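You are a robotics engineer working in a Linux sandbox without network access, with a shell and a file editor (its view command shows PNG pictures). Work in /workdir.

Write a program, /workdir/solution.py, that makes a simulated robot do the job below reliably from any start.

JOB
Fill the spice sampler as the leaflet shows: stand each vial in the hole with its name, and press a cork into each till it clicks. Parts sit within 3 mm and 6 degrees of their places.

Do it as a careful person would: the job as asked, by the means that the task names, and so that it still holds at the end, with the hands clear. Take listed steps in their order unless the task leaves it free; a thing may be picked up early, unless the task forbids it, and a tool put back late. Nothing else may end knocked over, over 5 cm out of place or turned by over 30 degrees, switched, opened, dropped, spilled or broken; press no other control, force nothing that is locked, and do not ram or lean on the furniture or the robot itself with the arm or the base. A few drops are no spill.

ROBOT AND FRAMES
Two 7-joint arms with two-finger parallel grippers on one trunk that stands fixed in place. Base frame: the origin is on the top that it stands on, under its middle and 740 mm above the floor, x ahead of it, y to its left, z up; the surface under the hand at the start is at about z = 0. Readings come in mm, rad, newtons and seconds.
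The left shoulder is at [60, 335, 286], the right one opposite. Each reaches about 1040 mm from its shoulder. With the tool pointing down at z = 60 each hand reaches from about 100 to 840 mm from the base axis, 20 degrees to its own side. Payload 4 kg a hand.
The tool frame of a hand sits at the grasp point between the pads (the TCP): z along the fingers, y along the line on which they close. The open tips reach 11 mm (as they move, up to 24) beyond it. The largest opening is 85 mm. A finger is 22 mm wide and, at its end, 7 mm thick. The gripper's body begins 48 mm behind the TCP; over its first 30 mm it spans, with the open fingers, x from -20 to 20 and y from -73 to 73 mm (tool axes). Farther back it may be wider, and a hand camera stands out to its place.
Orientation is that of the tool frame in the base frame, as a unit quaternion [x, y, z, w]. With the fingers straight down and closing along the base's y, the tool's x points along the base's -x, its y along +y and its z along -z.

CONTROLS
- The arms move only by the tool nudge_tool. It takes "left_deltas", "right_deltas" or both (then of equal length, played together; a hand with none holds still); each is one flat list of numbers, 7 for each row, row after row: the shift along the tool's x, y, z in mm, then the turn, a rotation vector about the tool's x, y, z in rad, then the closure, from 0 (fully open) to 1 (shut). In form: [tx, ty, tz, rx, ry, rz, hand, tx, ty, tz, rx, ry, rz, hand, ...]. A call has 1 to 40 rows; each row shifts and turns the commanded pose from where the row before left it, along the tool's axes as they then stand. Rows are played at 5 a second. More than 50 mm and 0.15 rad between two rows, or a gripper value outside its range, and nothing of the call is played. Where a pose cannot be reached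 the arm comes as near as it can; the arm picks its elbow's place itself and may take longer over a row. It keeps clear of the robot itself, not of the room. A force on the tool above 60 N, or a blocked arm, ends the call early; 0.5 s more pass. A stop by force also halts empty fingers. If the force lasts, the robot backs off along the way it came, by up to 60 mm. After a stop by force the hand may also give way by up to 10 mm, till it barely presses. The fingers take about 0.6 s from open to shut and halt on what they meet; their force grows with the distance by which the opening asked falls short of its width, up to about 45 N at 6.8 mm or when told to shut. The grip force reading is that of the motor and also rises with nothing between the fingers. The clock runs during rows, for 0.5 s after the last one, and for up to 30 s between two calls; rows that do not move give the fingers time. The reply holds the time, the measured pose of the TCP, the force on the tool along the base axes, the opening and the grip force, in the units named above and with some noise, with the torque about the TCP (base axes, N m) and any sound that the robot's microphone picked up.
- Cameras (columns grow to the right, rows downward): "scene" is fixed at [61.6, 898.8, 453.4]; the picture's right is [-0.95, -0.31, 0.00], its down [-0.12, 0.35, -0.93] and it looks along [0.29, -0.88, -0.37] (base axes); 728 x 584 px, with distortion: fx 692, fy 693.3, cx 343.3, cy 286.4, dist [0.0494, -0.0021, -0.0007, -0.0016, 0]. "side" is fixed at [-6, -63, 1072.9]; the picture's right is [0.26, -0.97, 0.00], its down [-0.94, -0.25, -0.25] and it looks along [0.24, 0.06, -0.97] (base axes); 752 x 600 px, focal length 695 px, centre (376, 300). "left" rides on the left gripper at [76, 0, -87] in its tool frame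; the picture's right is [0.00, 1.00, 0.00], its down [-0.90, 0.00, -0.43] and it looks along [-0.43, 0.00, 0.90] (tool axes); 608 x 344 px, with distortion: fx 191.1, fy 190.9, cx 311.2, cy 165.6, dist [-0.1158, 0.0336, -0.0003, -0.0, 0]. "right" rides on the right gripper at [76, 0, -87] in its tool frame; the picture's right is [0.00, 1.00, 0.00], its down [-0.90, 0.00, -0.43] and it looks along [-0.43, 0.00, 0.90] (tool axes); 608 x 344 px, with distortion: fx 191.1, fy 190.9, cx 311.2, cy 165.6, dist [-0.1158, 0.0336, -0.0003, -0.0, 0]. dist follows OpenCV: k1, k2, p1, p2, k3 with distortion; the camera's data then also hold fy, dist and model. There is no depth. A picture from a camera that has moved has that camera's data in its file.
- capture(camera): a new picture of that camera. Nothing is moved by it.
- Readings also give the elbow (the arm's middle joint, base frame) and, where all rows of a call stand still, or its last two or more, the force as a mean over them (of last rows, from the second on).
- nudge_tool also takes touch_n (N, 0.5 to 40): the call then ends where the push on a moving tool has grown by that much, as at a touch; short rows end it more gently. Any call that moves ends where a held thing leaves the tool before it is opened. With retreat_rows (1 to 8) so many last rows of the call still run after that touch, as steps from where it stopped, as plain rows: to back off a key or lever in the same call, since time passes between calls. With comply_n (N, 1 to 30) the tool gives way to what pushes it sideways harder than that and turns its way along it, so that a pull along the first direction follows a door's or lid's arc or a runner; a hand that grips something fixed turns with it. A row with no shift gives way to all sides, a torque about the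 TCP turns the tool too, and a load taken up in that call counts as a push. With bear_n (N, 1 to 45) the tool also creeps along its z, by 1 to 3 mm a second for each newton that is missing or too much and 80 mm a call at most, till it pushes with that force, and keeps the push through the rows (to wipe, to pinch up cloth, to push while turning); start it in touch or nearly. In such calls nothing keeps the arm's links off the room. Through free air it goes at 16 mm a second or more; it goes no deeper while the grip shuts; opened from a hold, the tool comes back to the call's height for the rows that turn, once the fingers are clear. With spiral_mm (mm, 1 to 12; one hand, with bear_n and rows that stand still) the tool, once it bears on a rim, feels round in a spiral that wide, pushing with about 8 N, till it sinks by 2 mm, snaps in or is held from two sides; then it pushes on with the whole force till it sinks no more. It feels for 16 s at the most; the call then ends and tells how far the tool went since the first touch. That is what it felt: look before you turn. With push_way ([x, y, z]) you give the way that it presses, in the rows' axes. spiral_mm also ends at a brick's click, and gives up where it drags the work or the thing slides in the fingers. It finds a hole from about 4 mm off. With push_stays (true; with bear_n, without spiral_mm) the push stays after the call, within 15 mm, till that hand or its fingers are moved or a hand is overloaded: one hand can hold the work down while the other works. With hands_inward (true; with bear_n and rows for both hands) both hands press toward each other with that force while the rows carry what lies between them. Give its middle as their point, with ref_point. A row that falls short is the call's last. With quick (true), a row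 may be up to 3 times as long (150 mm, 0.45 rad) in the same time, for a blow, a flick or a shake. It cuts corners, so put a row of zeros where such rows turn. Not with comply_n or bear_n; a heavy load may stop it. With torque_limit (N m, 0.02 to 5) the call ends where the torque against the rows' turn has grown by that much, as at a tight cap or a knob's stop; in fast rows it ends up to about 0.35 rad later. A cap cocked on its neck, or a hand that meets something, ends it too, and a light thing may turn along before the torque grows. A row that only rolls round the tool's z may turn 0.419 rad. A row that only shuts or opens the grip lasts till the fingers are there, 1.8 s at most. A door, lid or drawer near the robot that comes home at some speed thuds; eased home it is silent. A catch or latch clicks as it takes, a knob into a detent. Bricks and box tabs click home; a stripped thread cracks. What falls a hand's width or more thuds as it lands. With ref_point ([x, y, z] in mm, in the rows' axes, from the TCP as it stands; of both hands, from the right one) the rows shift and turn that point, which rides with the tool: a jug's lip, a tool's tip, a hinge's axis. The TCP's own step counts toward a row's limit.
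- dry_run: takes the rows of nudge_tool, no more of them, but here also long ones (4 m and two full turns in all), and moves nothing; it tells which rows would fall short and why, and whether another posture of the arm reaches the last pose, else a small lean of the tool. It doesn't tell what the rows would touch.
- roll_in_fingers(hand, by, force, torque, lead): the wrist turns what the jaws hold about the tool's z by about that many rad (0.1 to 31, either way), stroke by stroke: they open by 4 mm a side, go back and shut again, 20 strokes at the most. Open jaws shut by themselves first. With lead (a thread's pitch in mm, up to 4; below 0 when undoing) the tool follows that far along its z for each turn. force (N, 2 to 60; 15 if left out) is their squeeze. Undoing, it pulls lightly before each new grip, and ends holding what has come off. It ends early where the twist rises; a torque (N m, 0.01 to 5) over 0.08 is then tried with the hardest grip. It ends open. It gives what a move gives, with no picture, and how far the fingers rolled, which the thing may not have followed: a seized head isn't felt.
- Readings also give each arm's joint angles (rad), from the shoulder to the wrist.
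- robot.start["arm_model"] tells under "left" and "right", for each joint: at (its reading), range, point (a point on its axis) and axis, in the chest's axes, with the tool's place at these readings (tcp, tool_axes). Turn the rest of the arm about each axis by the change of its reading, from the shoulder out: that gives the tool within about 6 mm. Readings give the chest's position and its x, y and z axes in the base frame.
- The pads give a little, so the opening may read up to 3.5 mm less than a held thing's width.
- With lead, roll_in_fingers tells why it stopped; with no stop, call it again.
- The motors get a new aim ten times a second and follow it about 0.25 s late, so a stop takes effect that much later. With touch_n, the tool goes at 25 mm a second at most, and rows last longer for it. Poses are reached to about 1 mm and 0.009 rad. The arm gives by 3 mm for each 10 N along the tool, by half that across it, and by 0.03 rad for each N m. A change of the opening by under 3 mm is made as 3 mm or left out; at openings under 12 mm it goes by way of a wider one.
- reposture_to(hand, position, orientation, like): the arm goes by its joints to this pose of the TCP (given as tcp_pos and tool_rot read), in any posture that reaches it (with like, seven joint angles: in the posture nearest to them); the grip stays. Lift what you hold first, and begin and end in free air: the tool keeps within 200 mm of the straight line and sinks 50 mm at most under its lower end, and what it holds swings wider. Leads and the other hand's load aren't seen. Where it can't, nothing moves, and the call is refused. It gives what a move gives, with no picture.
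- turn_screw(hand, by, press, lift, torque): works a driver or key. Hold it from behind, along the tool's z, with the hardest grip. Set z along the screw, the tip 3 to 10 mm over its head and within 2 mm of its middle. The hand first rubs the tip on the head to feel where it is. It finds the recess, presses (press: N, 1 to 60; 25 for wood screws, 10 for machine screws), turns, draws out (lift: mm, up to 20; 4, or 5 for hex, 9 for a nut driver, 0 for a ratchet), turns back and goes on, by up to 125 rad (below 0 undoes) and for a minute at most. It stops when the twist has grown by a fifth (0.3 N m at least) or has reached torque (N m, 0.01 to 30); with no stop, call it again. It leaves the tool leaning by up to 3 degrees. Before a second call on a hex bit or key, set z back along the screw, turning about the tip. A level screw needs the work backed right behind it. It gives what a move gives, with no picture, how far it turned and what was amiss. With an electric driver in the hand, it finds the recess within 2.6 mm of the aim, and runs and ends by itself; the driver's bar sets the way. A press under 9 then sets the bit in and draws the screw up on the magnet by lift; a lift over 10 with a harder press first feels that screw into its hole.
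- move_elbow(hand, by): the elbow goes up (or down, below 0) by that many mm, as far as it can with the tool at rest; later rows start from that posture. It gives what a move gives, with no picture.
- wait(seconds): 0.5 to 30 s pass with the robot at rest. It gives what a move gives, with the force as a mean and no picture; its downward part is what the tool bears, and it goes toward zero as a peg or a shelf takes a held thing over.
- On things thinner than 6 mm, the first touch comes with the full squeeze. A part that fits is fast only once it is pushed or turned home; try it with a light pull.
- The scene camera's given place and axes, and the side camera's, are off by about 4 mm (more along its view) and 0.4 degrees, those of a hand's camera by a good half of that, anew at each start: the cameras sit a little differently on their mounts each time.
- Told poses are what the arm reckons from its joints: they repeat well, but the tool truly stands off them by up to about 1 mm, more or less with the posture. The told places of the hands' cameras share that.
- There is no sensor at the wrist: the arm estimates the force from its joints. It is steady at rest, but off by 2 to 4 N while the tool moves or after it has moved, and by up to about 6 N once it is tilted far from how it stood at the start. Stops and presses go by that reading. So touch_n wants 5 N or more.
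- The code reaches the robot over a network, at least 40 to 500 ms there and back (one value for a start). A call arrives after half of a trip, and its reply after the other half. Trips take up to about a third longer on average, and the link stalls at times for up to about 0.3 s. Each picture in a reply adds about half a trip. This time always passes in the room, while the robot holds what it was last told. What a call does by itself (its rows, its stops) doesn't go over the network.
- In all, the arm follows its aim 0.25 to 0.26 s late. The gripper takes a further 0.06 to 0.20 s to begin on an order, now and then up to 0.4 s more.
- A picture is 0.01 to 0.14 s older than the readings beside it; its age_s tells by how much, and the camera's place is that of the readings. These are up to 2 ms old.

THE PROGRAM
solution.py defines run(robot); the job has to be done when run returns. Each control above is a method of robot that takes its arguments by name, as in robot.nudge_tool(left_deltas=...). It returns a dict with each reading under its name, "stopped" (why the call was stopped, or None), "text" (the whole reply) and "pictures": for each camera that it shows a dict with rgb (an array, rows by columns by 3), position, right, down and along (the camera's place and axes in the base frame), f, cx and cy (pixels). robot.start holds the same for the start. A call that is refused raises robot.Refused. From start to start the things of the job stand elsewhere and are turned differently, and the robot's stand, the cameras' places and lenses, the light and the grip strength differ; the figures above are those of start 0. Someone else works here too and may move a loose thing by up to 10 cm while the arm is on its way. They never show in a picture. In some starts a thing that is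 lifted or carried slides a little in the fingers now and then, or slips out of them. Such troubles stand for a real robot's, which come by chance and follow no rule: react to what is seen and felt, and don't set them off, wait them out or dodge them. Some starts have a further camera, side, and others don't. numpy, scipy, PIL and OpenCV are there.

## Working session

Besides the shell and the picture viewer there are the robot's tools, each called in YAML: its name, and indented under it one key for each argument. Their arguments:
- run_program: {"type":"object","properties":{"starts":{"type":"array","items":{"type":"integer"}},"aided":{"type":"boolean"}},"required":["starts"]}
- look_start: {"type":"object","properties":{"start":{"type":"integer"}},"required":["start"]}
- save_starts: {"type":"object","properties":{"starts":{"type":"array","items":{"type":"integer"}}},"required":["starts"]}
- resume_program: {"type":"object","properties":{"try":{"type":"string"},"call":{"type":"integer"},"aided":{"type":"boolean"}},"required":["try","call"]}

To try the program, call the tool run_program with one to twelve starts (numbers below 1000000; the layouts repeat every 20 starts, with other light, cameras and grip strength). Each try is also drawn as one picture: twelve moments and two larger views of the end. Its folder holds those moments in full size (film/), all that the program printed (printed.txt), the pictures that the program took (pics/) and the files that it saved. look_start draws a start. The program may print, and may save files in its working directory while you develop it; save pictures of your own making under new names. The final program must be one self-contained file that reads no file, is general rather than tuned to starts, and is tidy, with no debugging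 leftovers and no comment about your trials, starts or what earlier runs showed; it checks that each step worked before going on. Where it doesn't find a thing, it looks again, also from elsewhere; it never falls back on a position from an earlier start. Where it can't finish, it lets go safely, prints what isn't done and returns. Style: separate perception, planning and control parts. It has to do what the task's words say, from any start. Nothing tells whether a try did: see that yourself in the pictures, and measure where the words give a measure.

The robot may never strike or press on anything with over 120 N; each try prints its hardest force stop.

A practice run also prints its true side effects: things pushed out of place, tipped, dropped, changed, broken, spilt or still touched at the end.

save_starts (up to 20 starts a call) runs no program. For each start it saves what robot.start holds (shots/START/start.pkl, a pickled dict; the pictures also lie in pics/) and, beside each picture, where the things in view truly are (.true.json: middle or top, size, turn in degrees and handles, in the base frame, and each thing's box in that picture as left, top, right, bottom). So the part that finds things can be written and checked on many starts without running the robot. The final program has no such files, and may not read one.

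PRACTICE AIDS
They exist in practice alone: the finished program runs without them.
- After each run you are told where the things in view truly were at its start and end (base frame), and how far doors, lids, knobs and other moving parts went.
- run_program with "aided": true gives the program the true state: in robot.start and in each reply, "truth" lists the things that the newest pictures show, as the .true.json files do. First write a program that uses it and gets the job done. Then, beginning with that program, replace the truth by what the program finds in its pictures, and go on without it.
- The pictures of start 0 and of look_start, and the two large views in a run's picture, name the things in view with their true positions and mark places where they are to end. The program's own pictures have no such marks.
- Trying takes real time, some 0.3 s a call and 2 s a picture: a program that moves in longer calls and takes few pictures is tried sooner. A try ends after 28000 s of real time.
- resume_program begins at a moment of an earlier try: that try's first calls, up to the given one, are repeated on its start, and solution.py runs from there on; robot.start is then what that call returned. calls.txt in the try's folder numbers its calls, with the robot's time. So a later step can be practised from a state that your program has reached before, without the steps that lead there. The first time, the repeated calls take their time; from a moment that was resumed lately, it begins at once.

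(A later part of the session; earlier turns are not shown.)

```bash
cd /workdir && cat src/20_room.py src/30_parts.py
```

```text
# ---- The room ------------------------------------------------------------------------

def rise_along(image, axis, cells):
    """How much greater the image is just ahead of each cell than just behind it."""
    kernel = np.repeat([-1.0, 0.0, 1.0], (cells, 1, cells)) / cells
    return cv2.filter2D(image, -1, kernel[:, None] if axis == 0 else kernel[None])


def median_where(image, valid, axis):
    """The median of the valid cells along an axis; 0 where there are too few."""
    return np.ma.median(np.ma.array(image, mask=~valid), axis=axis).filled(0) * (valid.sum(axis=axis) > 12)


def find_leaflet(grid, brighter, step):
    """The board's lower edge: a line of the board's width where the table turns to white paper."""
    edge = np.clip(brighter, -0.1, 0.7) - 0.25
    across = np.arange(-LEAFLET_WIDTH / 2, LEAFLET_WIDTH / 2 + 1, 2 * step)
    best = (0.15, None)
    for yaw in np.radians(np.arange(-20, 21)):
        shifts = np.round(Leaflet(0, 0, yaw).board(across, 0.0)[:, :2] / step).astype(int)
        score = np.mean([np.roll(edge, -shift, axis=(0, 1)) for shift in shifts], axis=0)
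        cell = np.unravel_index(score.argmax(), score.shape)
        best = max(best, (score[cell], Leaflet(*grid[cell][:2], yaw)), key=lambda entry: entry[0])
    return best[1]


def find_room(views, rack):
    """The walls, the leaflet and the tins along the back wall, from what the views show at the table's level."""
    step = 4.0
    grid = level_grid((100, 900), (-820, 900), 0.0, step)
    x, y = grid[..., 0], grid[..., 1]
    colour, seen = mosaic(views, grid)
    logs = np.log(colour + 10)
    light = logs.mean(axis=2)
    sure = cv2.erode(seen.astype(np.uint8), np.ones((9, 9), np.uint8)).astype(bool)
    tint = logs - light[..., None]
    tint -= np.median(tint[seen & (x < 450) & (np.abs(y) < 450)], axis=0)

    room = Room()
    middle = sure & (x > 150) & (x < 450)
    wall = median_where(-rise_along(light, 1, 3), middle, 0) * (y[0] < -400)
    room.right_wall = y[0, wall.argmax()] if wall.max() > 0.12 else y[middle].min()
    other_top = (median_where(np.linalg.norm(tint, axis=2), middle, 0) > 0.11) & (y[0] > 400)
    room.left_edge = y[0, other_top.argmax()] if other_top.any() else y[middle].max()

    between_sides = (y > room.right_wall + 20) & (y < room.left_edge - 20)
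    brighter = rise_along(light, 0, 3)
    before_wall = between_sides & (x > rack.x + 60) & (x < rack.x + 330)
    room.leaflet = find_leaflet(grid, brighter * (sure & before_wall), step)
    beside = sure & between_sides
    if room.leaflet:
        beside &= np.abs(y - room.leaflet.y) > LEAFLET_WIDTH / 2 + 40
    wall = median_where(brighter, beside, 1) * (x[:, 0] > rack.x + 200)
    room.back_wall = x[wall.argmax(), 0] if wall.max() > 0.08 else x[sure].max()

    coloured = beside & (np.linalg.norm(tint, axis=2) > 0.15) & (np.abs(x - room.back_wall + 70) < 70)
    count, labels = cv2.connectedComponents(cv2.dilate(coloured.astype(np.uint8), np.ones((3, 3), np.uint8)))
    for label in range(1, count):
        cells = grid[(labels == label) & coloured]
        low, high = cells.min(axis=0), cells.max(axis=0)
        if len(cells) * step ** 2 > 2200 and high[0] > room.back_wall - 30:
            low[1] = room.right_wall if low[1] < room.right_wall + 150 else low[1]
            room.boxes += ((low, np.array([room.back_wall, high[1], BULKY_HEIGHT])),)
    return room


# ---- The vials and the corks ---------------------------------------------------------

# What a part shows: stretches of it (surface, radius, span). The cork's rims are rounded off.
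VIAL_PIECES = (("band", VIAL_RADIUS, (29.8, 54.2)), ("spice", 12.2, (5.0, 71.0)))
CORK_PIECES = (("cork", 15.6, (14.0, 24.0)), ("cork", 11.2, (0.5, 18.0)))
CORK_TILT = np.arctan2(CORK_RADIUS - PLUG_RADIUS, PLUG_LENGTH)    # as it lies on both rims
LEAST_MATCH = {True: 0.28, False: 0.2}                            # for a cork, for a vial
SURE_MATCH = 0.33


def likeness(tint, hue, saturation):
    """How much of each pixel has that colour, the rest being grey (0 to 1)."""
    turned = tint * np.exp(-1j * np.radians(hue)) / saturation
    strength = np.clip(turned.real * 1.25 - 0.1, 0, 1) * np.clip(3.5 - 1.65 * turned.real, 0, 1)
    play = 0.07 if abs(hue) < 100 else 0.2    # only the warm hues lie close together
    spread = 0.035 / saturation + play * np.abs(turned.real)
    return (strength * np.exp(-0.5 * (turned.imag / spread) ** 2)).astype(np.float32)


def cylinder_outline(part, radius, span, eye, solid):
    """The outline of a stretch of a part as the eye sees it; of a sleeve, that of its near side."""
    height = (eye - part.foot) @ part.axis
    aside = eye - part.point(height)
    front = unit(aside)
    across = np.array([front, np.cross(part.axis, front)])
    edge = np.arccos(min(1.0, radius / (np.linalg.norm(aside) + 1e-9)))
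    arcs = []
    for end, way in zip(span, (-1, 1)):
        face_seen = solid and way * (height - end) > 0
        angles = np.linspace(2 * np.pi - edge, edge, 17) if face_seen else np.linspace(-edge, edge, 13)
        arcs.append((part.point(end) + radius * np.column_stack([np.cos(angles), np.sin(angles)]) @ across)[::-way])
    shares = np.arange(5.0, span[1] - span[0], 5.0)[:, None] / (span[1] - span[0])
    return np.vstack([arcs[0], arcs[0][-1] + shares * (arcs[1][0] - arcs[0][-1]),
                      arcs[1], arcs[1][-1] + shares * (arcs[0][0] - arcs[1][-1])])


class Sight:
    """A view made ready for finding parts: what it can see, and what each pixel looks like."""

    def __init__(self, view, scene):
        self.view = view
        self.hand = view.hand_mask().astype(np.float32)
        columns = [[(*shoulder[:2], z) + COLUMN_RADIUS * heading(angle) for angle in np.arange(8) * np.pi / 4
                    for z in (0, shoulder[2])] for shoulder in SHOULDERS.values()]
        self.screens = [ConvexHull(corners).equations for corners in columns + [body for body, _ in scene.bulky()]]
        smooth = cv2.GaussianBlur(view.rgb, (0, 0), 0.7)
        table = scene.room.table(15.0).reshape(-1, 3)
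        table = table[self.sees(table)]
        grey = np.median(view.sample(view.project(table), smooth), axis=0) if len(table) else np.ones(3)
        self.tint = (tint_of(smooth) - tint_of(grey)).astype(np.complex64)
        self.dark = -np.log(smooth.mean(axis=2) + 10)
        self.images = {}                  # by surface, for the name last asked for

    def sees(self, points):
        """Which of these points are in the picture, with neither the hand nor a bulky thing before them."""
        view = self.view
        pixels = view.project(points)
        seen = view.inside(pixels, 3) & (view.sample(pixels, self.hand) < 0.01)
        seen &= unit(points - view.position) @ view.axes[2] > 0.4
        for planes in self.screens:
            start = planes[:, :3] @ view.position + planes[:, 3]
            fall = (view.position - points[seen]) @ planes[:, :3].T + 1e-9
            enters = np.where(fall > 0, start / fall, 0).max(axis=-1)
            seen[seen] = enters >= np.minimum(np.where(fall < 0, start / fall, 1).min(axis=-1), 0.97)
        return seen

    def image(self, surface, name):
        """How much each pixel looks like that surface of a part."""
        if (surface, name) not in self.images:
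            self.images = {key: image for key, image in self.images.items() if key[1] == name}
            if surface == "spice":
                hue, saturation = SPICE_TINTS[name]
                along = np.clip((self.tint * np.exp(-1j * np.radians(hue))).real, 0, 1.2 * saturation)
                image = (0.5 * along / max(saturation, 0.2) + self.dark).astype(np.float32)
            else:
                image = likeness(self.tint, *(CORK_TINT if surface == "cork" else NAME_TINTS[name]))
            self.images[surface, name] = image
        return self.images[surface, name]

    def outlines(self, part):
        """For each piece of the part: its surface, points along its outline, and their outward
        directions and lengths in the picture. Where a cork's pieces overlap there is no outline."""
        pieces = []
        for surface, radius, span in CORK_PIECES if part.is_cork else VIAL_PIECES:
            corners = cylinder_outline(part, radius, span, self.view.position, solid=surface != "band")
            pixels = self.view.project(corners)
            sides = np.roll(pixels, -1, axis=0) - pixels
            outward = unit(sides[:, ::-1] * (1, -1)) * np.sign(cv2.contourArea(pixels.astype(np.float32), True))
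            points = (corners + np.roll(corners, -1, axis=0)) / 2
            pieces.append((surface, points, outward, np.linalg.norm(sides, axis=1), pixels + sides / 2))
        for (surface, points, outward, lengths, pixels), other in zip(pieces, pieces[::-1]):
            if part.is_cork:
                lengths = lengths * (np.einsum("nmk,mk->nm", pixels[:, None] - other[4], other[2]).max(axis=1) > 0.3)
            yield surface, points, outward, lengths

    def contrast(self, part, shifts, reach):
        """How well the part's outline divides its colours from those round it, at each of these shifts.

        Returns the contrast summed along the outline, and the most that it could be."""
        total, most = np.zeros(len(shifts)), 0.0
        ray = part.middle - self.view.position
        step = max(1.3, reach * self.view.focal[0] / np.linalg.norm(ray))
        worth = 1.0 if part.is_cork else min(1.0, 4 * (1 - (unit(ray) @ part.axis) ** 2))    # a band shows from aside
        for surface, points, outward, lengths in self.outlines(part):
            lengths = worth * lengths * self.sees(points)
            pixels = self.view.project(points + shifts[:, None])
            inner, outer = self.view.sample(
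                np.stack([pixels - step * outward, pixels + step * outward]), self.image(surface, part.name))
            best = 0.45 if surface == "spice" else 1.0
            total += np.clip(inner - outer, -0.5, best) @ lengths
            most += best * lengths.sum()
        return total, most


def match(sights, part, shifts, reach):
    """The share of the part's outline that the sights bear out, at each of these shifts."""
    totals, mosts = zip(*(sight.contrast(part, shifts, reach) for sight in sights))
    return sum(totals) / (sum(mosts) + 25)


def fit_part(sights, part, steps):
    """Shift the part, and swing it if it lies, to where it matches best; in ever finer steps."""
    ticks = np.array(list(itertools.product(range(-2, 3), range(-2, 3), [0])))
    for step in steps:
        tried = [part]
        if part.lying and step < 4:
            tried += [part.placed_at(part.middle, turn(UP, way * 0.06 * step) @ part.axis) for way in (-1, 1)]
        found = []
        for one in tried:
            scores = match(sights, one, step * ticks, 0.8 * step)
            found.append(replace(one, foot=one.foot + step * ticks[scores.argmax()], score=scores.max()))
        part = max(found, key=lambda one: one.score)
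    return part


def sights_of(point, sights):
    """The few sights that show a place best."""
    near = point + np.vstack([np.eye(3), -np.eye(3)[:2]]) * 12
    showing = [sight for sight in sights if sight.sees(near).sum() > 1]
    return sorted(showing, key=lambda sight: np.linalg.norm(sight.view.position - point))[:6]


def resting_at(name, spot, lying):
    """A part at that spot of the table in all ways that it can stand, or else lie or lean."""
    axes = [UP, -UP]
    if lying:
        tilts = (0.0, CORK_TILT) if name == "cork" else np.radians((0, 20, 40, 60))
        axes = [np.cos(tilt) * heading(yaw) + np.sin(tilt) * UP for tilt in tilts for yaw in np.arange(12) * np.pi / 6]
    return [Part(name, spot, UP).placed_at(spot, axis).on_table() for axis in axes]


def belief(part):
    """A part's match, with credit for the ways in which vials mostly rest."""
    return part.score * (1.0 if part.is_cork else 1.15 if part.upright else 1.05 if abs(part.axis[2]) < 0.1 else 1.0)


def best_fit(sights, parts):
    """Of these guesses at one part, the one that fits the sights best, fitted."""
    sights = sights_of(parts[0].middle, sights)
    if not sights:
        return replace(parts[0], score=0.0)
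    for steps, kept in (((4,), 8), ((3, 2), 3), ((1, 0.5, 0.25), 1)):
        parts = sorted((fit_part(sights, part, steps) for part in parts), key=belief)[-kept:]
    return parts[0]


def likely_spots(sights, scene, z, counts):
    """For each name, up to so many spots at that height where the sights agree on its colours."""
    grid = scene.room.table(4.0, z)
    votes, weight = {name: np.zeros(grid.shape[:2]) for name in counts}, np.full(grid.shape[:2], 0.05)
    for sight in sights:
        view, bulky = sight.view, sight.view.blank()
        for corners, _ in scene.bulky():
            view.paint(bulky, corners, grow=1)
        pixels = view.project(grid)
        nearness = (250 / np.linalg.norm(grid - view.position, axis=-1)) ** 4
        share = sight.sees(grid) * (view.sample(pixels, bulky) == 0) * nearness
        weight += share
        tint = view.sample(pixels, np.dstack([sight.tint.real, sight.tint.imag])) @ (1, 1j)
        for name in counts:
            if name == "cork":
                votes[name] += share * likeness(tint, *CORK_TINT)
            else:
                votes[name] += share * np.maximum(likeness(tint, *NAME_TINTS[name]),
                                                  0.6 * likeness(tint, *SPICE_TINTS[name]))
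    for name, count in counts.items():
        vote = cv2.GaussianBlur(votes[name] / weight, (0, 0), 2.0)
        for _ in range(count):
            if vote.max() > 0.1:
                spot = grid.reshape(-1, 3)[vote.argmax()]
                vote[np.linalg.norm(grid - spot, axis=-1) < 26] = 0
                yield name, spot


def overlap(one, other):
    """Whether two parts would take up the same room."""
    a, b = (np.linspace(part.point(10), part.point(part.length - 10), 8) for part in (one, other))
    return np.linalg.norm(a[:, None] - b[None], axis=-1).min() < 19


def is_possible(part):
    return part.score > 0.6 * LEAST_MATCH[part.is_cork]


def is_credible(part):
    return part.score > LEAST_MATCH[part.is_cork]


def part_guesses(sights, scene):
    """Fitted parts at all likely places on the table, of the kinds that the rack still lacks."""
    names = [name for name in NAME_TINTS if scene.empty_holes(name)]
    guesses = [best_fit(sights, resting_at(name, spot, lying=False))
               for name, spot in likely_spots(sights, scene, 45.0, dict.fromkeys(names, 6))]
    unsure = [name for name in names if not any(part.name == name and part.score > SURE_MATCH for part in guesses)]
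    for name, spot in likely_spots(sights, scene, 18.0, {"cork": 3 * HOLES, **dict.fromkeys(unsure, 4)}):
        standing = resting_at(name, spot, lying=False) if name == "cork" else []
        guesses.append(best_fit(sights, standing + resting_at(name, spot, lying=True)))
    return [part for part in guesses if part.middle[1] < scene.room.left_edge - 10]


def find_parts(views, scene):
    """The parts on the table; those with a low score want a closer look."""
    guesses = filter(is_possible, part_guesses([Sight(view, scene) for view in views], scene))
    parts = []
    for part in sorted(guesses, key=belief, reverse=True):
        wanted = sum(other.name == part.name for other in parts) < len(scene.empty_holes(part.name))
        if wanted and not any(overlap(part, other) for other in parts):
            parts.append(part)
    return parts


def refit_part(views, part, scene, any_way=False):
    """The part as these views show it, near where it was thought to be; None if it is not there."""
    sights = [Sight(view, scene) for view in views]
    seen = best_fit(sights, [part])
    if part.bottom < HOLE_FLOOR / 2:
        guesses = resting_at(part.name, seen.middle, lying=False)
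        if part.is_cork or any_way:
            guesses += resting_at(part.name, seen.middle, lying=True)
        other = best_fit(sights, guesses)
        if belief(other) > belief(seen) * (1.0 if any_way else 1.25):
            seen = other
    return seen if is_possible(seen) else None


def covered(view, parts):
    """The pixels that the hand or one of these parts covers."""
    mask = view.hand_mask().astype(np.uint8)
    for part in parts:
        view.paint(mask, part.surface(), grow=2)
    return mask.astype(bool)
```

```bash
cd /workdir && cat src/40_plan.py
```

```text
# ======================================================================================
# Planning
# ======================================================================================

LEAST_GAP, EASY_GAP = 2.5, 14.0       # between the hand and anything else
LEAST_SLACK = 3.5                     # degrees between a joint and its limit
TRAVEL_FLOOR = 124.0                  # nothing that travels hangs lower than this
FINGER_PLAY = 12.0                    # the fingers open this much wider than a part
GRIP_INSET = 11.0                     # from the finger tips to the point that they grip
GRIP_HEIGHT = {True: 19.0, False: 69.0}
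WRIST_RANGE = (262.0, 705.0)          # from the shoulder
YAWS = np.radians(np.arange(0, 360, 15))
PITCHES = np.radians((0, 15, -15, 30, -30, 45, -45, 60))
LEVEL_AXES = [heading(yaw) for yaw in YAWS[::3]]
STEEPEST_RELEASE = np.radians(50)


def box_surface(low, high, step, margin=0.0):
    ticks = [between([a - margin], [b + margin], step).ravel() for a, b in zip(low, high)]
    outer = np.ones([len(t) for t in ticks], bool)
    outer[1:-1, 1:-1, 1:-1] = False
    return np.stack(np.meshgrid(*ticks, indexing="ij"), axis=-1)[outer]


@lru_cache(maxsize=None)
def hand_points(opening):
    """Points all over the hand, in the tool frame; what lies far from the tips has a margin."""
    fingers = [box_surface(low, high, 8 if high[2] > 0 else 13) for low, high in finger_boxes(opening)]
    fittings = [box_surface(low, high, 16, margin=3) for low, high in HAND_FITTINGS]
    body = [(HAND_RADIUS + 3) * heading(a) + z * UP for a in YAWS[::2] for z in np.arange(-100, -300, -25)]
    return np.vstack(fingers + fittings + [body])


def dense(way, step, turn_step):
    """The poses along a way, in steps no longer than these; a pose given twice makes a pause."""
    poses = []
    for start, end in zip(way, way[1:]):
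        length = max(np.linalg.norm((end - start)[:3]) / step, np.linalg.norm((end - start)[3:]) / turn_step)
        poses += list(np.linspace(start, end, max(1, int(np.ceil(length))) + 1)[1:])
    return poses


def stays_clear(gaps, least):
    """Whether no gap along a way is under the least; one that begins in a tight spot must lead out of it."""
    widest = -np.inf
    for gap in gaps:
        if gap < min(least, widest - 2):
            return False
        widest = max(widest, gap)
    return True


class Obstacles:
    """What a hand has to keep clear of: upright posts, convex solids and balls."""

    def __init__(self, scene, without=None, balls=()):
        room = scene.room
        posts = [(*shoulder[:2], COLUMN_RADIUS + 6, shoulder[2] + 60) for shoulder in SHOULDERS.values()]
        posts.append((0.0, 0.0, MAST_FOOT_RADIUS + 2, MAST_FOOT_TOP))
        for part in scene.loose + scene.placed:
            if part is not without:
                for x, y, z in between(part.foot, part.point(part.length), 12 if part.lying else 100):
                    posts.append((x, y, part.radius, z + part.radius * part.lying))
        self.solids = [ConvexHull(corners).equations - [0, 0, 0, margin] for corners, margin in scene.bulky()]
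        self.solids += [np.array([[0, 1, 0, -room.right_wall - 25]]), np.array([[-1, 0, 0, room.back_wall - 20]])]
        self.posts = np.array(posts)
        self.balls = np.array([(*centre, MAST_POLE_RADIUS + 8) for centre in between(*MAST_POLE, 25)] + list(balls))

    def distances(self, points, reach=EASY_GAP):
        """How far each point is from the nearest obstacle, up to that reach."""
        low, high = points.min(axis=0) - reach, points.max(axis=0) + reach
        distance = np.full(len(points), reach)
        for x, y, radius, top in self.posts:
            if low[2] < top and low[0] - radius < x < high[0] + radius and low[1] - radius < y < high[1] + radius:
                beside = np.hypot(points[:, 0] - x, points[:, 1] - y) - radius
                distance = np.minimum(distance, np.maximum(beside, points[:, 2] - top))
        centres, radii = self.balls[:, :3], self.balls[:, 3:]
        for ball in self.balls[np.all((centres > low - radii) & (centres < high + radii), axis=1)]:
            distance = np.minimum(distance, np.linalg.norm(points - ball[:3], axis=1) - ball[3])
        for planes in self.solids:
            if np.all(planes[:, :3] @ (low + high) - np.abs(planes[:, :3]) @ (high - low) < -2 * planes[:, 3]):
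                distance = np.minimum(distance, (planes[:, :3] @ points.T + planes[:, 3:]).max(axis=0))
        return distance

    def gap(self, pose, body):
        """The least distance of a body (points in the tool frame) at that pose of the hand."""
        points = pose[:3] + body @ tool_axes(pose).T
        return -1.0 if points[:, 2].min() < -1 else self.distances(points).min()


class Kinematics:
    """One arm's joints, and how they follow the tool: each step by the least motion."""

    def __init__(self, model, chest):
        self.at, self.limits = np.array(model["at"]), np.array(model["range"])
        self.pivots, self.shafts = np.array(model["point"]) + chest, np.array(model["axis"])
        self.tcp, self.axes = np.array(model["tcp"]) + chest, np.array(model["tool_axes"]).T

    def chain(self, joints):
        """The TCP, the tool's axes, and each joint's pivot and shaft."""
        rotation, shift, pivots, shafts = np.eye(3), np.zeros(3), [], []
        for pivot, shaft, angle in zip(self.pivots, self.shafts, joints - self.at):
            pivots.append(rotation @ pivot + shift)
            shafts.append(rotation @ shaft)
            rotation = rotation @ turn(shaft, angle)
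            shift = pivots[-1] - rotation @ pivot
        return rotation @ self.tcp + shift, rotation @ self.axes, np.array(pivots), np.array(shafts)

    def step(self, joints, pose):
        """The joints at a pose near by."""
        for _ in range(2):
            tcp, axes, pivots, shafts = self.chain(joints)
            jacobian = np.vstack([np.cross(shafts, tcp - pivots).T / 1000, shafts.T])
            error = np.append((pose[:3] - tcp) / 1000, rotvec(tool_axes(pose) @ axes.T))
            joints = joints + jacobian.T @ np.linalg.solve(jacobian @ jacobian.T + 1e-5 * np.eye(6), error)
        return joints

    def slack(self, joints):
        """How far the joints are from their nearest limit."""
        return min((joints - self.limits[:, 0]).min(), (self.limits[:, 1] - joints).min())

    def links(self, joints):
        """Points along the upper arm and the forearm, from above the shoulder to the wrist."""
        shoulder, elbow, wrist = self.chain(joints)[2][[1, 3, 5]]
        return np.vstack([between((shoulder + elbow) / 2, elbow, 45), between(elbow, wrist, 45)])

    def balls(self, joints):
        """This arm as an obstacle to the other one."""
        tcp, axes, pivots, _ = self.chain(joints)
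        line = np.vstack([between(pivots[1], pivots[3], 45), self.links(joints), between(pivots[5], tcp, 45)])
        hand = [(*(tcp + axes @ (0, 0, -60)), 95.0), (*(tcp + axes @ (60, 0, -115)), 80.0)]
        return [(*point, LINK_RADIUS + 20) for point in line] + hand


def stance(hand, pose):
    """The wrist as seen from the shoulder, its bearing, and how far the last joint is wound (0 to 2 pi)."""
    wrist = pose[:3] - WRIST_BEHIND_TCP * tool_axes(pose)[:, 2] - SHOULDERS[hand]
    bearing = np.arctan2(wrist[1], wrist[0])
    return wrist, bearing, (SIDE[hand] * (pose[3] - bearing)) % (2 * np.pi)


def wind_up(hand, pose):
    """The pose with its yaw wound to where the last joint has it; None if that arm cannot take it."""
    wrist, bearing, wound = stance(hand, pose)
    if not WRIST_RANGE[0] < np.linalg.norm(wrist) < WRIST_RANGE[1] or abs(wound - np.pi) > 2.75 or abs(bearing) > 2:
        return None
    return np.array([*pose[:3], bearing + SIDE[hand] * wound, pose[4]])


def look_pose(point, yaw, z, slant=0.14):
    """The pose from which the hand's camera sees that point at that slant (run by drop)."""
    ahead = CAMERA_IN_TOOL[0] - slant * (z - CAMERA_IN_TOOL[2] - point[2])
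    return np.array([*(point + ahead * heading(yaw))[:2], z, yaw, 0.0])


def lean(axis, yaw):
    """How far an axis leans from upright toward that heading."""
    return np.arctan2(axis @ heading(yaw), axis[2])


def yaws_along(part):
    """The yaws at which the fingers close square to the part's axis."""
    return np.arctan2(part.axis[1], part.axis[0]) + np.array([0, np.pi]) if part.lying else YAWS


def grip_pose(part, yaw, pitch):
    """Where the hand stands to grip a vial near its mouth, or a cork by its head."""
    pose = np.array([0.0, 0.0, 0.0, yaw, pitch])
    point = part.point(GRIP_HEIGHT[part.is_cork])
    pose[:3] = point - (tip_reach(2 * part.radius) - GRIP_INSET) * tool_axes(pose)[:, 2]
    lowest = point[2] - GRIP_INSET * np.cos(pitch) - PAD_HALF_WIDTH * abs(np.sin(pitch))
    return at_height(pose, pose[2] + max(0.0, 2.5 - lowest))


def regrip_pose(part, planned):
    """The planned grip, fitted to where the part now lies."""
    yaw = planned[3]
    if part.lying:
        yaw += wrap(2 * (yaws_along(part)[0] - yaw)) / 2
    return grip_pose(part, yaw, planned[4])


def squared_up(held):
    """A part (in the tool frame) as the pads turn and centre it when they close."""
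    point, axis = held.point(GRIP_HEIGHT[held.is_cork]) * (1, 0, 1), unit(held.axis * (1, 0, 1))
    return replace(held, foot=point - GRIP_HEIGHT[held.is_cork] * axis, axis=axis)


def release_pose(held, target, yaw):
    """Where the hand stands when the held part (in the tool frame) is at the target."""
    pose = np.array([0.0, 0.0, 0.0, yaw, wrap(lean(target.axis, yaw) - np.arctan2(-held.axis[0], -held.axis[2]))])
    pose[:3] = target.foot - tool_axes(pose) @ held.foot
    return pose


def opening_for(part):
    return 2 * part.radius + FINGER_PLAY


@dataclass
class Transfer:
    """One way to move a part: the hand, where it grips, and where it lets go at the target."""
    hand: str
    grip: np.ndarray
    release: np.ndarray
    target: Part
    cost: float


class Planner:
    """Chooses grasps and ways in the scene as it is known at the moment."""

    def __init__(self, start, scene):
        self.scene = scene
        self.tried = []
        self.kinematics = {hand: Kinematics(start["arm_model"][hand], start["chest position"]) for hand in HANDS}

    @staticmethod
    def rated(hand, poses, body, obstacles):
        """The poses that this hand can take, the best first, each with its cost."""
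        found = []
        for pose in poses:
            pose = wind_up(hand, pose)
            if pose is not None and wind_up(hand, at_height(pose, pose[2] + 110)) is not None:
                gap = obstacles.gap(pose, body)
                if gap >= LEAST_GAP:
                    wrist, _, wound = stance(hand, pose)
                    strain = 0.1 * (wound - np.pi) ** 2 + max(0.0, np.hypot(*wrist[:2]) - 450) / 150
                    found.append((12 / gap + 3 * abs(pose[4]) + strain, pose))
        return sorted(found, key=lambda entry: entry[0])

    def releases(self, hand, held, target, obstacles):
        poses = [release_pose(held, target, yaw) for yaw in yaws_along(target)]
        poses = [pose for pose in poses if abs(pose[4]) < STEEPEST_RELEASE]
        return self.rated(hand, poses, hand_points(opening_for(held)), obstacles)

    def times_tried(self, hand, grip):
        """How often much the same grip has been tried before, in vain."""
        return sum(old.hand == hand and np.all(np.abs(grip - old.grip) < (15, 15, 15, 0.6, 0.1)) for old in self.tried)

    def transfers(self, part, targets, without=None):
        """The ways to bring a part to one of the targets in a single grasp, the best first."""
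        obstacles = Obstacles(self.scene, without or part)
        found = []
        for hand, pitch in itertools.product(HANDS, PITCHES):
            poses = [grip_pose(part, yaw, pitch) for yaw in yaws_along(part)]
            grips = self.rated(hand, poses, hand_points(opening_for(part)), obstacles)[:8]
            for target in targets:
                releases = None
                for grip_cost, grip in grips:
                    grip_cost += 1.5 * self.times_tried(hand, grip)
                    if releases is None or part.lying:
                        releases = self.releases(hand, part.seen_from(grip[:3], tool_axes(grip)), target, obstacles)
                    found += [Transfer(hand, grip, pose, target, grip_cost + cost + 0.25 * abs(pose[3] - grip[3]))
                              for cost, pose in releases[:6]]
        return sorted(found, key=lambda transfer: transfer.cost)

    def free_spots(self, part):
        """A few places on the table with room round them, the nearest first."""
        grid = level_grid((190, 521), (-400, 521), 15.0, 30.0).reshape(-1, 3)
        room = Obstacles(self.scene, part).distances(grid, reach=95.0)
        reach = np.min([np.linalg.norm(grid[:, :2] - shoulder[:2], axis=1) for shoulder in SHOULDERS.values()], axis=0)
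        cost = np.linalg.norm(grid - part.middle, axis=1) - 6 * room + 3 * np.maximum(0, 290 - reach)
        spots = []
        for index in np.argsort(cost):
            if room[index] > 45 and all(np.linalg.norm(grid[index] - spot) > 80 for spot in spots):
                spots.append(grid[index])
        return spots[:6]

    def resting(self, part, axes):
        """The part as it could be laid on the free spots, with its axis along one of these."""
        return [part.placed_at(spot, axis).on_table() for spot in self.free_spots(part) for axis in axes]

    def by_way_of(self, part, stops, goals):
        """Transfers to those stops on the table from which the part can be brought on:
        from an upright stop to a goal, from a lying one onto its foot."""
        for stop in stops:
            transfers = self.transfers(part, [stop])
            onward = goals if stop.upright else [replace(stop, foot=stop.middle, axis=UP).on_table()]
            if transfers and self.transfers(stop, onward, without=part):
                yield part, transfers

    def all_choices(self, parts, goals):
        """Parts, each with a list of transfers, from the most direct way on: to a goal, onto the
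        foot at a free spot, onto the side at one, and last a neighbour out of the way."""
        middle = np.mean([goal.foot for goal in goals], axis=0)
        parts = sorted(parts, key=lambda part: (not part.upright, np.linalg.norm(part.foot - middle)))
        for part, goal in itertools.product(parts, goals):
            if part.upright:
                yield part, self.transfers(part, [goal])
        for part in parts:
            yield from self.by_way_of(part, self.resting(part, [UP]), goals)
        for part in parts:
            if not part.upright:
                yield from self.by_way_of(part, self.resting(part, LEVEL_AXES), goals)
        for part in parts:
            others = {other: np.linalg.norm(other.middle - part.middle) for other in self.scene.loose if other is not part}
            for other in sorted(others, key=others.get):
                if others[other] < 110:
                    yield other, self.transfers(other, self.resting(other, LEVEL_AXES if other.lying else [other.axis]))

    @staticmethod
    def varied(transfers):
        """The best transfers, without those that are much like a better one."""
        chosen = []
        for transfer in transfers:
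            angles = np.append(transfer.grip[3:] * (1, 3), transfer.release[3])
            if len(chosen) < 20 and all(np.abs(angles - other).max() > 0.4 for other in chosen):
                chosen.append(angles)
                yield transfer

    def obstacles_for(self, hand, other_joints, without=None):
        """The scene and the other arm."""
        return Obstacles(self.scene, without, self.kinematics[HANDS[hand == "left"]].balls(other_joints))

    def both_ways(self, transfer, part, joints, start, other_joints):
        """The way to the part and the way on with it; None if either is barred."""
        hand, grip = transfer.hand, transfer.grip
        obstacles = self.obstacles_for(hand, other_joints, part)
        body = hand_points(opening_for(part))
        loaded = np.vstack([body, part.seen_from(grip[:3], tool_axes(grip)).surface()])
        there = self.route(hand, joints, start, grip, body, obstacles)
        onward = there and self.route(hand, there[1], grip, transfer.release, loaded, obstacles)
        if onward and min(obstacles.gap(grip, body), obstacles.gap(onward[0][1], loaded)) >= LEAST_GAP:
            return there[0], onward[0]
        return None

    def posture(self, hand, pose):
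        """The joints that put an upright hand at that pose with the elbow on top."""
        _, bearing, wound = stance(hand, pose)
        joints = np.array([-SIDE[hand] * bearing, 0.1, 0.0, 1.6, 0.0, 1.44, np.pi - wound])
        for _ in range(4):
            joints = self.kinematics[hand].step(joints, pose)
        return joints

    def is_cramped(self, hand, joints):
        """Whether the elbow has swung far aside, or the shoulder is wound up."""
        shoulder, elbow, wrist = self.kinematics[hand].chain(joints)[2][[1, 3, 5]]
        aside = (elbow - shoulder) @ unit(np.cross(UP, wrist - shoulder))
        return abs(aside) > 150 or max(abs(joints[0]), abs(joints[2])) > 2.3

    def route(self, hand, joints, start, goal, body, obstacles):
        """A way from start to goal: straight up, across at a safe height, and straight down.

        Returns its corners and the joints at its end, or None."""
        hang = max(-(body @ tool_axes(pose)[2]).min() for pose in np.linspace(start, goal, 7))
        stops = [np.array([x, y, 0.0, *(start + goal)[3:] / 2]) for x in (220, 330) for y in range(-300, 451, 150)]
        stops.sort(key=lambda stop: np.linalg.norm((stop - start)[:2]) + np.linalg.norm((stop - goal)[:2]))
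        for via, extra in [([], 0), ([], 70)] + [([stop], 0) for stop in stops[:5]]:
            across = [at_height(pose, max(pose[2], TRAVEL_FLOOR + hang + extra)) for pose in [start] + via + [goal]]
            poses = [at_height(start, max(start[2], TRAVEL_FLOOR + hang)), across[0]] + dense(across, 30, 0.2)
            if stays_clear((obstacles.gap(pose, body) for pose in poses), LEAST_GAP):
                end = self.follow(hand, joints, [start] + across + [goal], obstacles)
                if end is not None:
                    return [start] + across + [goal], end
        return None

    def follow(self, hand, joints, way, obstacles):
        """The joints at the end of a way; None if they come to a limit or the arm's links hit something."""
        kinematics = self.kinematics[hand]
        states = list(itertools.accumulate(dense(way, 40, 0.2), kinematics.step, initial=joints))
        slacks = (np.degrees(kinematics.slack(state)) for state in states)
        gaps = (obstacles.distances(kinematics.links(state), LINK_RADIUS + 5).min() for state in states)
        return states[-1] if stays_clear(slacks, LEAST_SLACK) and stays_clear(gaps, LINK_RADIUS) else None
```

```bash
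cd /workdir && cat src/50_control.py src/60_job.py
```

```text
# ======================================================================================
# Control
# ======================================================================================

MOST_ROWS = 40
TOUCH_N = 8.0


class Arm:
    """One arm: it plays ways as rows, and keeps what it was last told and what it last read."""

    def __init__(self, robot, hand):
        self.robot, self.hand = robot, hand
        self.closure = 0.0
        self.held = None                  # the part in the fingers, in the tool frame
        self.correction = np.zeros(6)     # of its camera
        self.clicks = 0
        self.pose = np.zeros(5)
        self._read(robot.start)
        self._take_as_told()
        camera = View(robot.start["pictures"][hand])
        self.mount = (camera.told_position - self.position) @ self.axes, camera.told_axes @ self.axes

    def _read(self, reply):
        self.position = np.array(reply[self.hand + "_tcp_pos"], float)
        self.axes = Rotation.from_quat(reply[self.hand + "_tool_rot"]).as_matrix()
        self.width = reply[self.hand + "_width"]
        self.joints = np.array(reply[self.hand + "_joint angles"], float)
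        self.stopped = reply["stopped"]
        heard = " ".join(line for line in reply["text"].splitlines() if "heard" in line)
        self.clicks += "snap" in heard or "click" in heard

    def _take_as_told(self):
        """Go on from where the hand is, since it is not where the rows led."""
        self.told = self.position, self.axes
        yaw = np.arctan2(-self.axes[0, 1], self.axes[1, 1])
        pitch = np.arctan2(self.axes[2, 0], -self.axes[2, 2])
        self.pose = np.array([*self.position, self.pose[3] + wrap(yaw - self.pose[3]), pitch])

    def _rows(self, poses):
        position, axes = self.told
        rows = []
        for pose in poses:
            rows += [*(axes.T @ (pose[:3] - position)), *rotvec(axes.T @ tool_axes(pose)), self.closure]
            position, axes = pose[:3], tool_axes(pose)
        return {self.hand + "_deltas": [float(value) for value in rows]}

    def _play(self, poses, **options):
        """Play one call; tell whether the hand got to its last pose."""
        self._read(self.robot.nudge_tool(**self._rows(poses), **options))
        self.pose, self.told = poses[-1], (poses[-1][:3], tool_axes(poses[-1]))
        miss = max(np.linalg.norm(self.position - self.told[0]), 150 * np.linalg.norm(self.axes - self.told[1]))
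        if self.stopped or miss > 3:
            self._take_as_told()
        if self.held and self.width < 2 * self.held.radius - 10:
            self.held = None
            raise Trouble("the part slipped out of the fingers")
        return not self.stopped and miss < 20

    def can_go(self, way):
        """Ask the robot whether all of a way is in reach."""
        return "fall short" not in self.robot.dry_run(**self._rows(dense(way, 200, 0.7)[:MOST_ROWS]))["text"]

    def go(self, way):
        """Move through free air, with a pause at each corner so that none is cut."""
        corners = [pose for before, pose in zip([self.pose] + way, way) if np.abs(pose - before).max() > 0.01]
        poses = dense([self.pose] + [pose for pose in corners for _ in range(2)], 30 if self.held else 42, 0.13)
        for first in range(0, len(poses), MOST_ROWS):
            if not self._play(poses[first:first + MOST_ROWS]):
                raise Trouble(f"the {self.hand} hand did not get through")

    def feel_to(self, pose, step):
        """Move slowly to a pose, in rows of that many mm; tell whether a touch ended it."""
        poses = dense([self.pose, pose], step, 0.03)
        return not all(self._play(poses[first:first + MOST_ROWS], touch_n=TOUCH_N)
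                       for first in range(0, len(poses), MOST_ROWS))

    def press(self, force, **options):
        """Bear straight down with that force."""
        self._play([self.pose] * 5, bear_n=force, push_way=(-self.told[1][2]).tolist(), **options)
        self._take_as_told()

    def shift(self, dz):
        """Aim that much higher; under load the hand itself follows only in part."""
        self._play(dense([self.pose] + [at_height(self.pose, self.pose[2] + dz)] * 3, 15, 0.1))

    def open_to(self, opening):
        self.held = None
        self.closure = 1 - opening / WIDEST_OPENING
        if abs(self.width - opening) > 3:
            self._play([self.pose])

    def shut(self):
        self.closure = 1.0
        self._play([self.pose])

    def reset_posture(self, pose, joints):
        """Go by the joints to a pose, in the posture nearest to the given one."""
        self._read(self.robot.reposture_to(
            hand=self.hand, position=pose[:3].tolist(), like=joints.tolist(),
            orientation=Rotation.from_matrix(tool_axes(pose)).as_quat().tolist()))
        self.pose = pose
        self._take_as_told()

    def look(self):
        """Take a picture, and take the tool's pose from it, so that the two agree."""
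        view = View(self.robot.capture(camera=self.hand)["pictures"][self.hand], self.correction, self.width)
        self.axes = view.told_axes.T @ self.mount[1]
        self.position = view.told_position - self.axes @ self.mount[0]
        return view

    @property
    def load(self):
        """The held part, in the base frame."""
        return self.held.moved(self.position, self.axes)



# ======================================================================================
# The job
# ======================================================================================

SURVEY_HEIGHT, CLOSE_HEIGHT, PARK_HEIGHT = 220.0, 150.0, 340.0
SURVEY_ROWS = (310.0, 220.0, 390.0)
PRESS_FORCES = (30.0, 45.0)
MOST_TRIES = 12


class Job:
    def __init__(self, robot):
        self.robot = robot
        self.arms = {hand: Arm(robot, hand) for hand in HANDS}
        self.scene = Scene()
        self.planner = Planner(robot.start, self.scene)
        self.clicked = set()

    # ---- Getting about ---------------------------------------------------------------

    def other(self, arm):
        return self.arms[HANDS[arm.hand == "left"]]

    def way_to(self, arm, goal):
        """The corners of a free way to that pose, the last one straight under the one before; or None."""
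        goal = wind_up(arm.hand, goal)
        body = hand_points(round(arm.width))
        if arm.held:
            body = np.vstack([body, arm.held.surface()])
        obstacles = self.planner.obstacles_for(arm.hand, self.other(arm).joints)
        found = goal is not None and self.planner.route(arm.hand, arm.joints, arm.pose, goal, body, obstacles)
        return found[0][1:] if found and arm.can_go(found[0]) else None

    def travel(self, arm, goal):
        """Go to a pose in free air; tell whether there was a way."""
        way = self.way_to(arm, goal)
        if way:
            arm.go(way)
        return bool(way)

    def rise(self, arm):
        """Go straight up till the hand, and what it holds, is above all parts."""
        body = arm.held.surface() if arm.held else hand_points(round(arm.width))
        lowest = arm.position[2] + (body @ arm.axes[2]).min()
        if lowest < TRAVEL_FLOOR - 2:
            arm.go([at_height(arm.pose, arm.pose[2] + TRAVEL_FLOOR - lowest)])

    def park_pose(self, arm):
        y = 480.0 if arm.hand == "left" else max(self.scene.room.right_wall + 115, -480.0)
        return wind_up(arm.hand, np.array([420.0, y, PARK_HEIGHT, SIDE[arm.hand] * np.pi / 2, 0.0]))

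    def park(self, arm):
        """Put an arm where it is out of the other one's way."""
        pose = self.park_pose(arm)
        if np.linalg.norm((arm.pose - pose)[:3]) > 20 and not self.travel(arm, pose):
            self.reset_posture(arm)

    def reset_posture(self, arm):
        """Lift an arm above the leaflet and park it with its elbow on top."""
        arm.go([at_height(arm.pose, max(arm.pose[2], PARK_HEIGHT))])
        pose = self.park_pose(arm)
        arm.reset_posture(pose, self.planner.posture(arm.hand, pose))

    # ---- Looking ---------------------------------------------------------------------

    def views_from(self, arm, poses):
        self.park(self.other(arm))
        return [arm.look() for pose in poses if self.travel(arm, pose)]

    def survey_row(self, hand, x):
        """Poses along the table from which that hand's camera sees its half of it."""
        last = self.scene.room.right_wall + 125
        row = between([40], [last], 150) if hand == "right" else between([-40], [560], 150)
        return [np.array([x, y, SURVEY_HEIGHT, SIDE[hand] * np.pi / 2, 0.0]) for y in row.ravel()]

    def sweep(self, x):
        """Pictures of the whole table, by hand."""
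        views = {}
        for hand in reversed(HANDS):
            arm, row = self.arms[hand], self.survey_row(hand, x)
            backward = abs(arm.pose[1] - row[-1][1]) < abs(arm.pose[1] - row[0][1])
            views[hand] = self.views_from(arm, row[::-1] if backward else row)
        return views

    def get_bearings(self):
        """Find the rack, the room and the parts, and learn how the two cameras sit."""
        scene, views = self.scene, {hand: [] for hand in HANDS}
        for arm in self.arms.values():
            self.reset_posture(arm)
        for x in SURVEY_ROWS:
            for hand, more in self.sweep(x).items():
                views[hand] += more
            scene.rack = find_rack(views["left"] + views["right"])
            if scene.rack:
                break
        else:
            raise Trouble("the rack was not found")
        scene.room = find_room(views["left"] + views["right"], scene.rack)
        racks = []
        for hand, arm in self.arms.items():
            spots = zip(scene.rack.to_base([(-15, -90), (-15, 90), (-15, 0)]), (0.3, 1.0, 1.35))
            poses = [look_pose(spot, SIDE[hand] * np.pi * turns, CLOSE_HEIGHT) for spot, turns in spots]
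            if hand == "right":
                poses.append(self.survey_row(hand, SURVEY_ROWS[-1])[-1])
            views[hand] += self.views_from(arm, poses)
            rack, arm.correction, share = calibrate(views[hand], scene.rack, arm.correction)
            if share < 0.2:
                raise Trouble(f"the {hand} camera does not show the rack clearly")
            views[hand] = [view.corrected(arm.correction) for view in views[hand]]
            racks.append((rack.x, rack.y, rack.yaw))
        views = views["left"] + views["right"]
        scene.rack = Rack(*np.mean(racks, axis=0))
        scene.rack.names = read_labels(views, scene.rack)
        scene.room = find_room(views, scene.rack)
        self.look_round(views)

    def look_round(self, views=()):
        """Look over the table, row by row, till all parts are accounted for."""
        views = list(views)
        for x in SURVEY_ROWS:
            if x != SURVEY_ROWS[0] or not views:
                views += itertools.chain(*self.sweep(x).values())
            self.take_stock(views)
            if not any(map(self.scene.lacks, PART_NAMES)):
                return

    def take_stock(self, views):
        """Bring the parts up to date, with a closer look at those that are unclear, moved or missing."""
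        scene = self.scene
        before, scene.loose = scene.loose, find_parts(views, scene)
        for part in list(scene.loose):
            moved = (before or scene.placed) and all(part.gap_to(other) > 6 for other in before)
            if moved or not part.upright or part.score < SURE_MATCH:
                self.inspect(part)
        for part in before:
            if scene.lacks(part.name) and not any(overlap(part, other) for other in scene.loose):
                scene.loose.append(part)
                self.inspect(part)
        for name in PART_NAMES:
            for hole in scene.empty_holes(name):
                if scene.lacks(name) and self.is_in_rack(name, hole):
                    scene.placed.append(scene.goal(name, hole))

    def seen_closely(self, part):
        """The part as it looks from near by and from several sides; None if it is not there."""
        views = []
        for arm in sorted(self.arms.values(), key=lambda arm: np.linalg.norm(SHOULDERS[arm.hand] - part.middle)):
            for yaw in SIDE[arm.hand] * np.array([1.0, 2.4, 3.8, 5.2, 1.7, 3.1, 4.5]):
                pose = look_pose(part.middle, yaw, CLOSE_HEIGHT, slant=0.45)
                if len(views) < 3 and wind_up(arm.hand, pose) is not None:
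                    views += self.views_from(arm, [pose])
        seen = views and refit_part(views, part, self.scene, any_way=True)
        return seen if seen and is_credible(seen) else None

    def inspect(self, part):
        """See how a loose part lies; forget it if it is not there."""
        seen = self.seen_closely(part)
        self.scene.loose.remove(part)
        if seen and not any(overlap(seen, other) for other in self.scene.loose):
            self.scene.loose.append(seen)

    def is_in_rack(self, name, hole):
        seen = self.seen_closely(self.scene.goal(name, hole))
        return seen is not None and self.scene.is_at(seen, hole)

    def check_place(self, arm, part):
        """Look at a part from where the hand is and put its place right; tell by how much it was off."""
        seen = refit_part([arm.look()], part, self.scene)
        if seen is None:
            raise Trouble(f"the {part.name} is not where it was")
        miss = seen.gap_to(part)
        part.foot, part.axis = seen.foot, seen.axis
        return miss

    # ---- Handling a part -------------------------------------------------------------

    def first_possible(self, transfers, part):
        """The first of these transfers that the arms can carry out from where they are, and the way to it."""
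        for hand in dict.fromkeys(transfer.hand for transfer in transfers):
            arm = self.arms[hand]
            self.park(self.other(arm))
            arm.open_to(opening_for(part))
            for transfer in self.planner.varied([transfer for transfer in transfers if transfer.hand == hand]):
                ways = self.planner.both_ways(transfer, part, arm.joints, arm.pose, self.other(arm).joints)
                if ways and arm.can_go(ways[0] + ways[1]):
                    return transfer, ways[0][1:]
        return None

    def pick(self, arm, part, transfer, way):
        """Take the part. Returns False, having not touched it, where it lies otherwise than planned."""
        arm.go(way[:-1])
        if self.check_place(arm, part) > (9 if part.lying else 6):
            return False
        grip = regrip_pose(part, transfer.grip)
        arm.go([at_height(grip, arm.pose[2])])
        if arm.feel_to(grip, 5) and arm.position[2] > grip[2] + 3:
            raise Trouble(f"the fingers met something on their way to the {part.name}")
        if self.check_place(arm, part) > (12 if part.lying else 5):
            self.rise(arm)
            return False
        held = squared_up(part.seen_from(arm.position, arm.axes))
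        arm.shut()
        if abs(arm.width - 2 * part.radius) > 3.5:
            raise Trouble(f"the fingers did not get hold of the {part.name}")
        arm.held = held
        self.scene.loose.remove(part)
        self.rise(arm)
        return True

    def carry(self, arm, targets, yaw):
        """Bring the held part above one of the targets. Returns it and the pose that puts the part there."""
        obstacles = Obstacles(self.scene)
        for target in targets:
            poses = self.planner.releases(arm.hand, arm.held, target, obstacles)
            for _, pose in sorted(poses, key=lambda entry: entry[0] + 5 * abs(entry[1][3] - yaw))[:8]:
                way = self.way_to(arm, pose)
                if way:
                    arm.go(way[:-1])
                    return target, pose
        raise Trouble(f"there is no way to carry the {arm.held.name} there")

    def let_go(self, arm):
        arm.open_to(opening_for(arm.held))
        self.rise(arm)

    def lower_onto_table(self, arm, target, pose):
        if not arm.feel_to(at_height(pose, pose[2] + 14), 5):
            arm.feel_to(at_height(pose, pose[2] - 6), 2)
        self.let_go(arm)
        self.scene.loose.append(target)

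    def lower_into_rack(self, arm, hole):
        """Put the held vial into its hole, or the held cork into the vial there."""
        goal = self.scene.goal(arm.held.name, hole)
        floor, depth = goal.foot[2], PLUG_LENGTH if goal.is_cork else RACK_TOP - HOLE_FLOOR
        clicks = arm.clicks
        for _ in range(3):
            if arm.feel_to(at_height(arm.pose, arm.pose[2] + floor + depth + 12 - arm.load.foot[2]), 5):
                arm.go([at_height(arm.pose, arm.pose[2] + 12)])
            view = arm.look()
            hidden = covered(view, self.scene.loose + self.scene.placed + [arm.load])
            aim = refit_rack(view, self.scene.rack, hidden).hole(hole, floor)
            home = arm.pose + np.append(aim - arm.load.foot, (0, 0))
            if not (arm.feel_to(at_height(home, home[2] + depth + 5), 4) or arm.feel_to(at_height(home, home[2] - 8), 2)):
                self.scene.forget(self.scene.rack.names[hole], hole)
                raise Trouble(f"the {goal.name} finds nothing to stand on")
            if arm.load.foot[2] > floor + depth / 2:
                arm.press(12, spiral_mm=4)
            if arm.load.foot[2] < floor + depth / 2:
                self.scene.placed.append(goal)
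                if goal.is_cork and arm.clicks > clicks:
                    self.clicked.add(hole)
                return self.let_go(arm)
            arm.shift(30)
        raise Trouble(f"the {goal.name} does not go in")

    def move_one(self, name):
        """Move a part of that name to a hole that lacks it, or else a step nearer to that."""
        for arm in self.arms.values():
            if self.planner.is_cramped(arm.hand, arm.joints):
                self.reset_posture(arm)
        holes = {self.scene.goal(name, hole): hole for hole in self.scene.empty_holes(name)}
        parts = [part for part in self.scene.loose if part.name == name]
        for part, transfers in self.planner.all_choices(parts, list(holes)):
            found = self.first_possible(transfers, part)
            if found:
                transfer, way = found
                arm = self.arms[transfer.hand]
                self.planner.tried.append(transfer)
                if self.pick(arm, part, transfer, way):
                    target, pose = self.carry(arm, [transfer.target], transfer.release[3])
                    if target in holes:
                        self.lower_into_rack(arm, holes[target])
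                    else:
                        self.lower_onto_table(arm, target, pose)
                        self.inspect(target)
                return
        for arm in self.arms.values():
            self.reset_posture(arm)
        raise Trouble(f"there is no way to take the {name}" if parts else f"the {name} is not to be seen")

    def press_cork(self, hole):
        """Press the cork that sits in that vial with the shut finger tips, till it clicks."""
        top = self.scene.goal("cork", hole).point(CORK_LENGTH + tip_reach(0))
        for arm in sorted(self.arms.values(), key=lambda arm: np.linalg.norm(arm.position - top)):
            poses = [np.array([*(top + 16 * UP), yaw, 0.0]) for yaw in np.append(arm.pose[3], YAWS)]
            rated = self.planner.rated(arm.hand, poses, hand_points(0), Obstacles(self.scene))
            if rated:
                self.park(self.other(arm))
            for _, pose in sorted(rated, key=lambda entry: abs(entry[1][3] - arm.pose[3]))[:6]:
                if self.travel(arm, pose):
                    return self.bear_on_cork(arm, hole, top)
        raise Trouble("there is no way to press the cork")

    def bear_on_cork(self, arm, hole, top):
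        arm.shut()
        clicks = arm.clicks
        if not arm.feel_to(at_height(arm.pose, top[2] - 6), 2):
            self.scene.forget("cork", hole)
            raise Trouble("the cork does not sit in the vial")
        for force in PRESS_FORCES:
            if arm.clicks == clicks:
                arm.press(force)
        if arm.clicks == clicks:
            arm.shift(-3)
        arm.shift(45)
        if arm.clicks == clicks:
            raise Trouble("the cork did not click")
        self.clicked.add(hole)

    def free_hands(self):
        """Set down what a hand still holds, and lift both hands."""
        for arm in self.arms.values():
            if arm.held:
                self.rise(arm)
                stops = self.planner.resting(arm.load, [UP] if arm.load.axis[2] > 0.3 else LEVEL_AXES)
                if arm.load.upright and Obstacles(self.scene).distances(arm.load.on_table().surface()).min() > 5:
                    stops.append(arm.load.on_table())
                self.lower_onto_table(arm, *self.carry(arm, stops, arm.pose[3]))
            elif 10 < arm.width < 2 * CORK_RADIUS + 4:
                arm.open_to(arm.width + FINGER_PLAY)
            self.rise(arm)

    # ---- The steps -------------------------------------------------------------------

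    def next_step(self):
        """What is to be done next, by the leaflet; None when all is done."""
        for name in itertools.chain(*LEAFLET_STEPS):
            if self.scene.empty_holes(name):
                return lambda: self.move_one(name)
        unpressed = set(range(HOLES)) - set(self.scene.empty_holes("cork")) - self.clicked
        if unpressed:
            return lambda: self.press_cork(min(unpressed))
        if self.scene.empty_holes("cork"):
            return lambda: self.move_one("cork")
        return None

    def do(self):
        """Take the steps; after any trouble, and once more at the end, look at everything anew."""
        self.get_bearings()
        tries, progress, unsure, just_looked = 0, 0, False, False
        while tries < MOST_TRIES:
            try:
                if unsure:
                    self.free_hands()
                    self.look_round()
                unsure, just_looked = False, unsure
                step = self.next_step()
                if step:
                    step()
                elif just_looked:
                    return
                else:
                    unsure = True
            except (Trouble, self.robot.Refused) as trouble:
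                print(f"Looking again: {trouble}.")
                unsure = True
            done = len(self.scene.placed) + len(self.clicked)
            tries, progress = (0 if done > progress else tries + 1), max(done, progress)
        raise Trouble("a step failed again and again")

    def left_undone(self):
        """What is not done, in words."""
        named = self.scene.rack and self.scene.rack.names
        vials = [name for name in NAME_TINTS if not named or self.scene.empty_holes(name)]
        return f"vials not in their holes: {', '.join(vials) or 'none'}; corks not clicked: {HOLES - len(self.clicked)}"

    def stand_clear(self):
        """Let go of what a hand holds, on whatever is under it if there is no better place, and park both arms."""
        try:
            self.free_hands()
        except (Trouble, self.robot.Refused):
            for arm in self.arms.values():
                if arm.held:
                    arm.feel_to(at_height(arm.pose, arm.pose[2] - arm.load.bottom - 6), 3)
                    self.let_go(arm)
        for arm in self.arms.values():
            self.park(arm)


def run(robot):
    job = Job(robot)
    try:
        job.do()
        print("The sampler is filled and corked.")
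    except (Trouble, robot.Refused) as trouble:
        print(f"Not finished, since {trouble}. Left to do: {job.left_undone()}.")
    try:
        job.stand_clear()
    except (Trouble, robot.Refused) as trouble:
        print(f"The arms are not parked, since {trouble}.")
```

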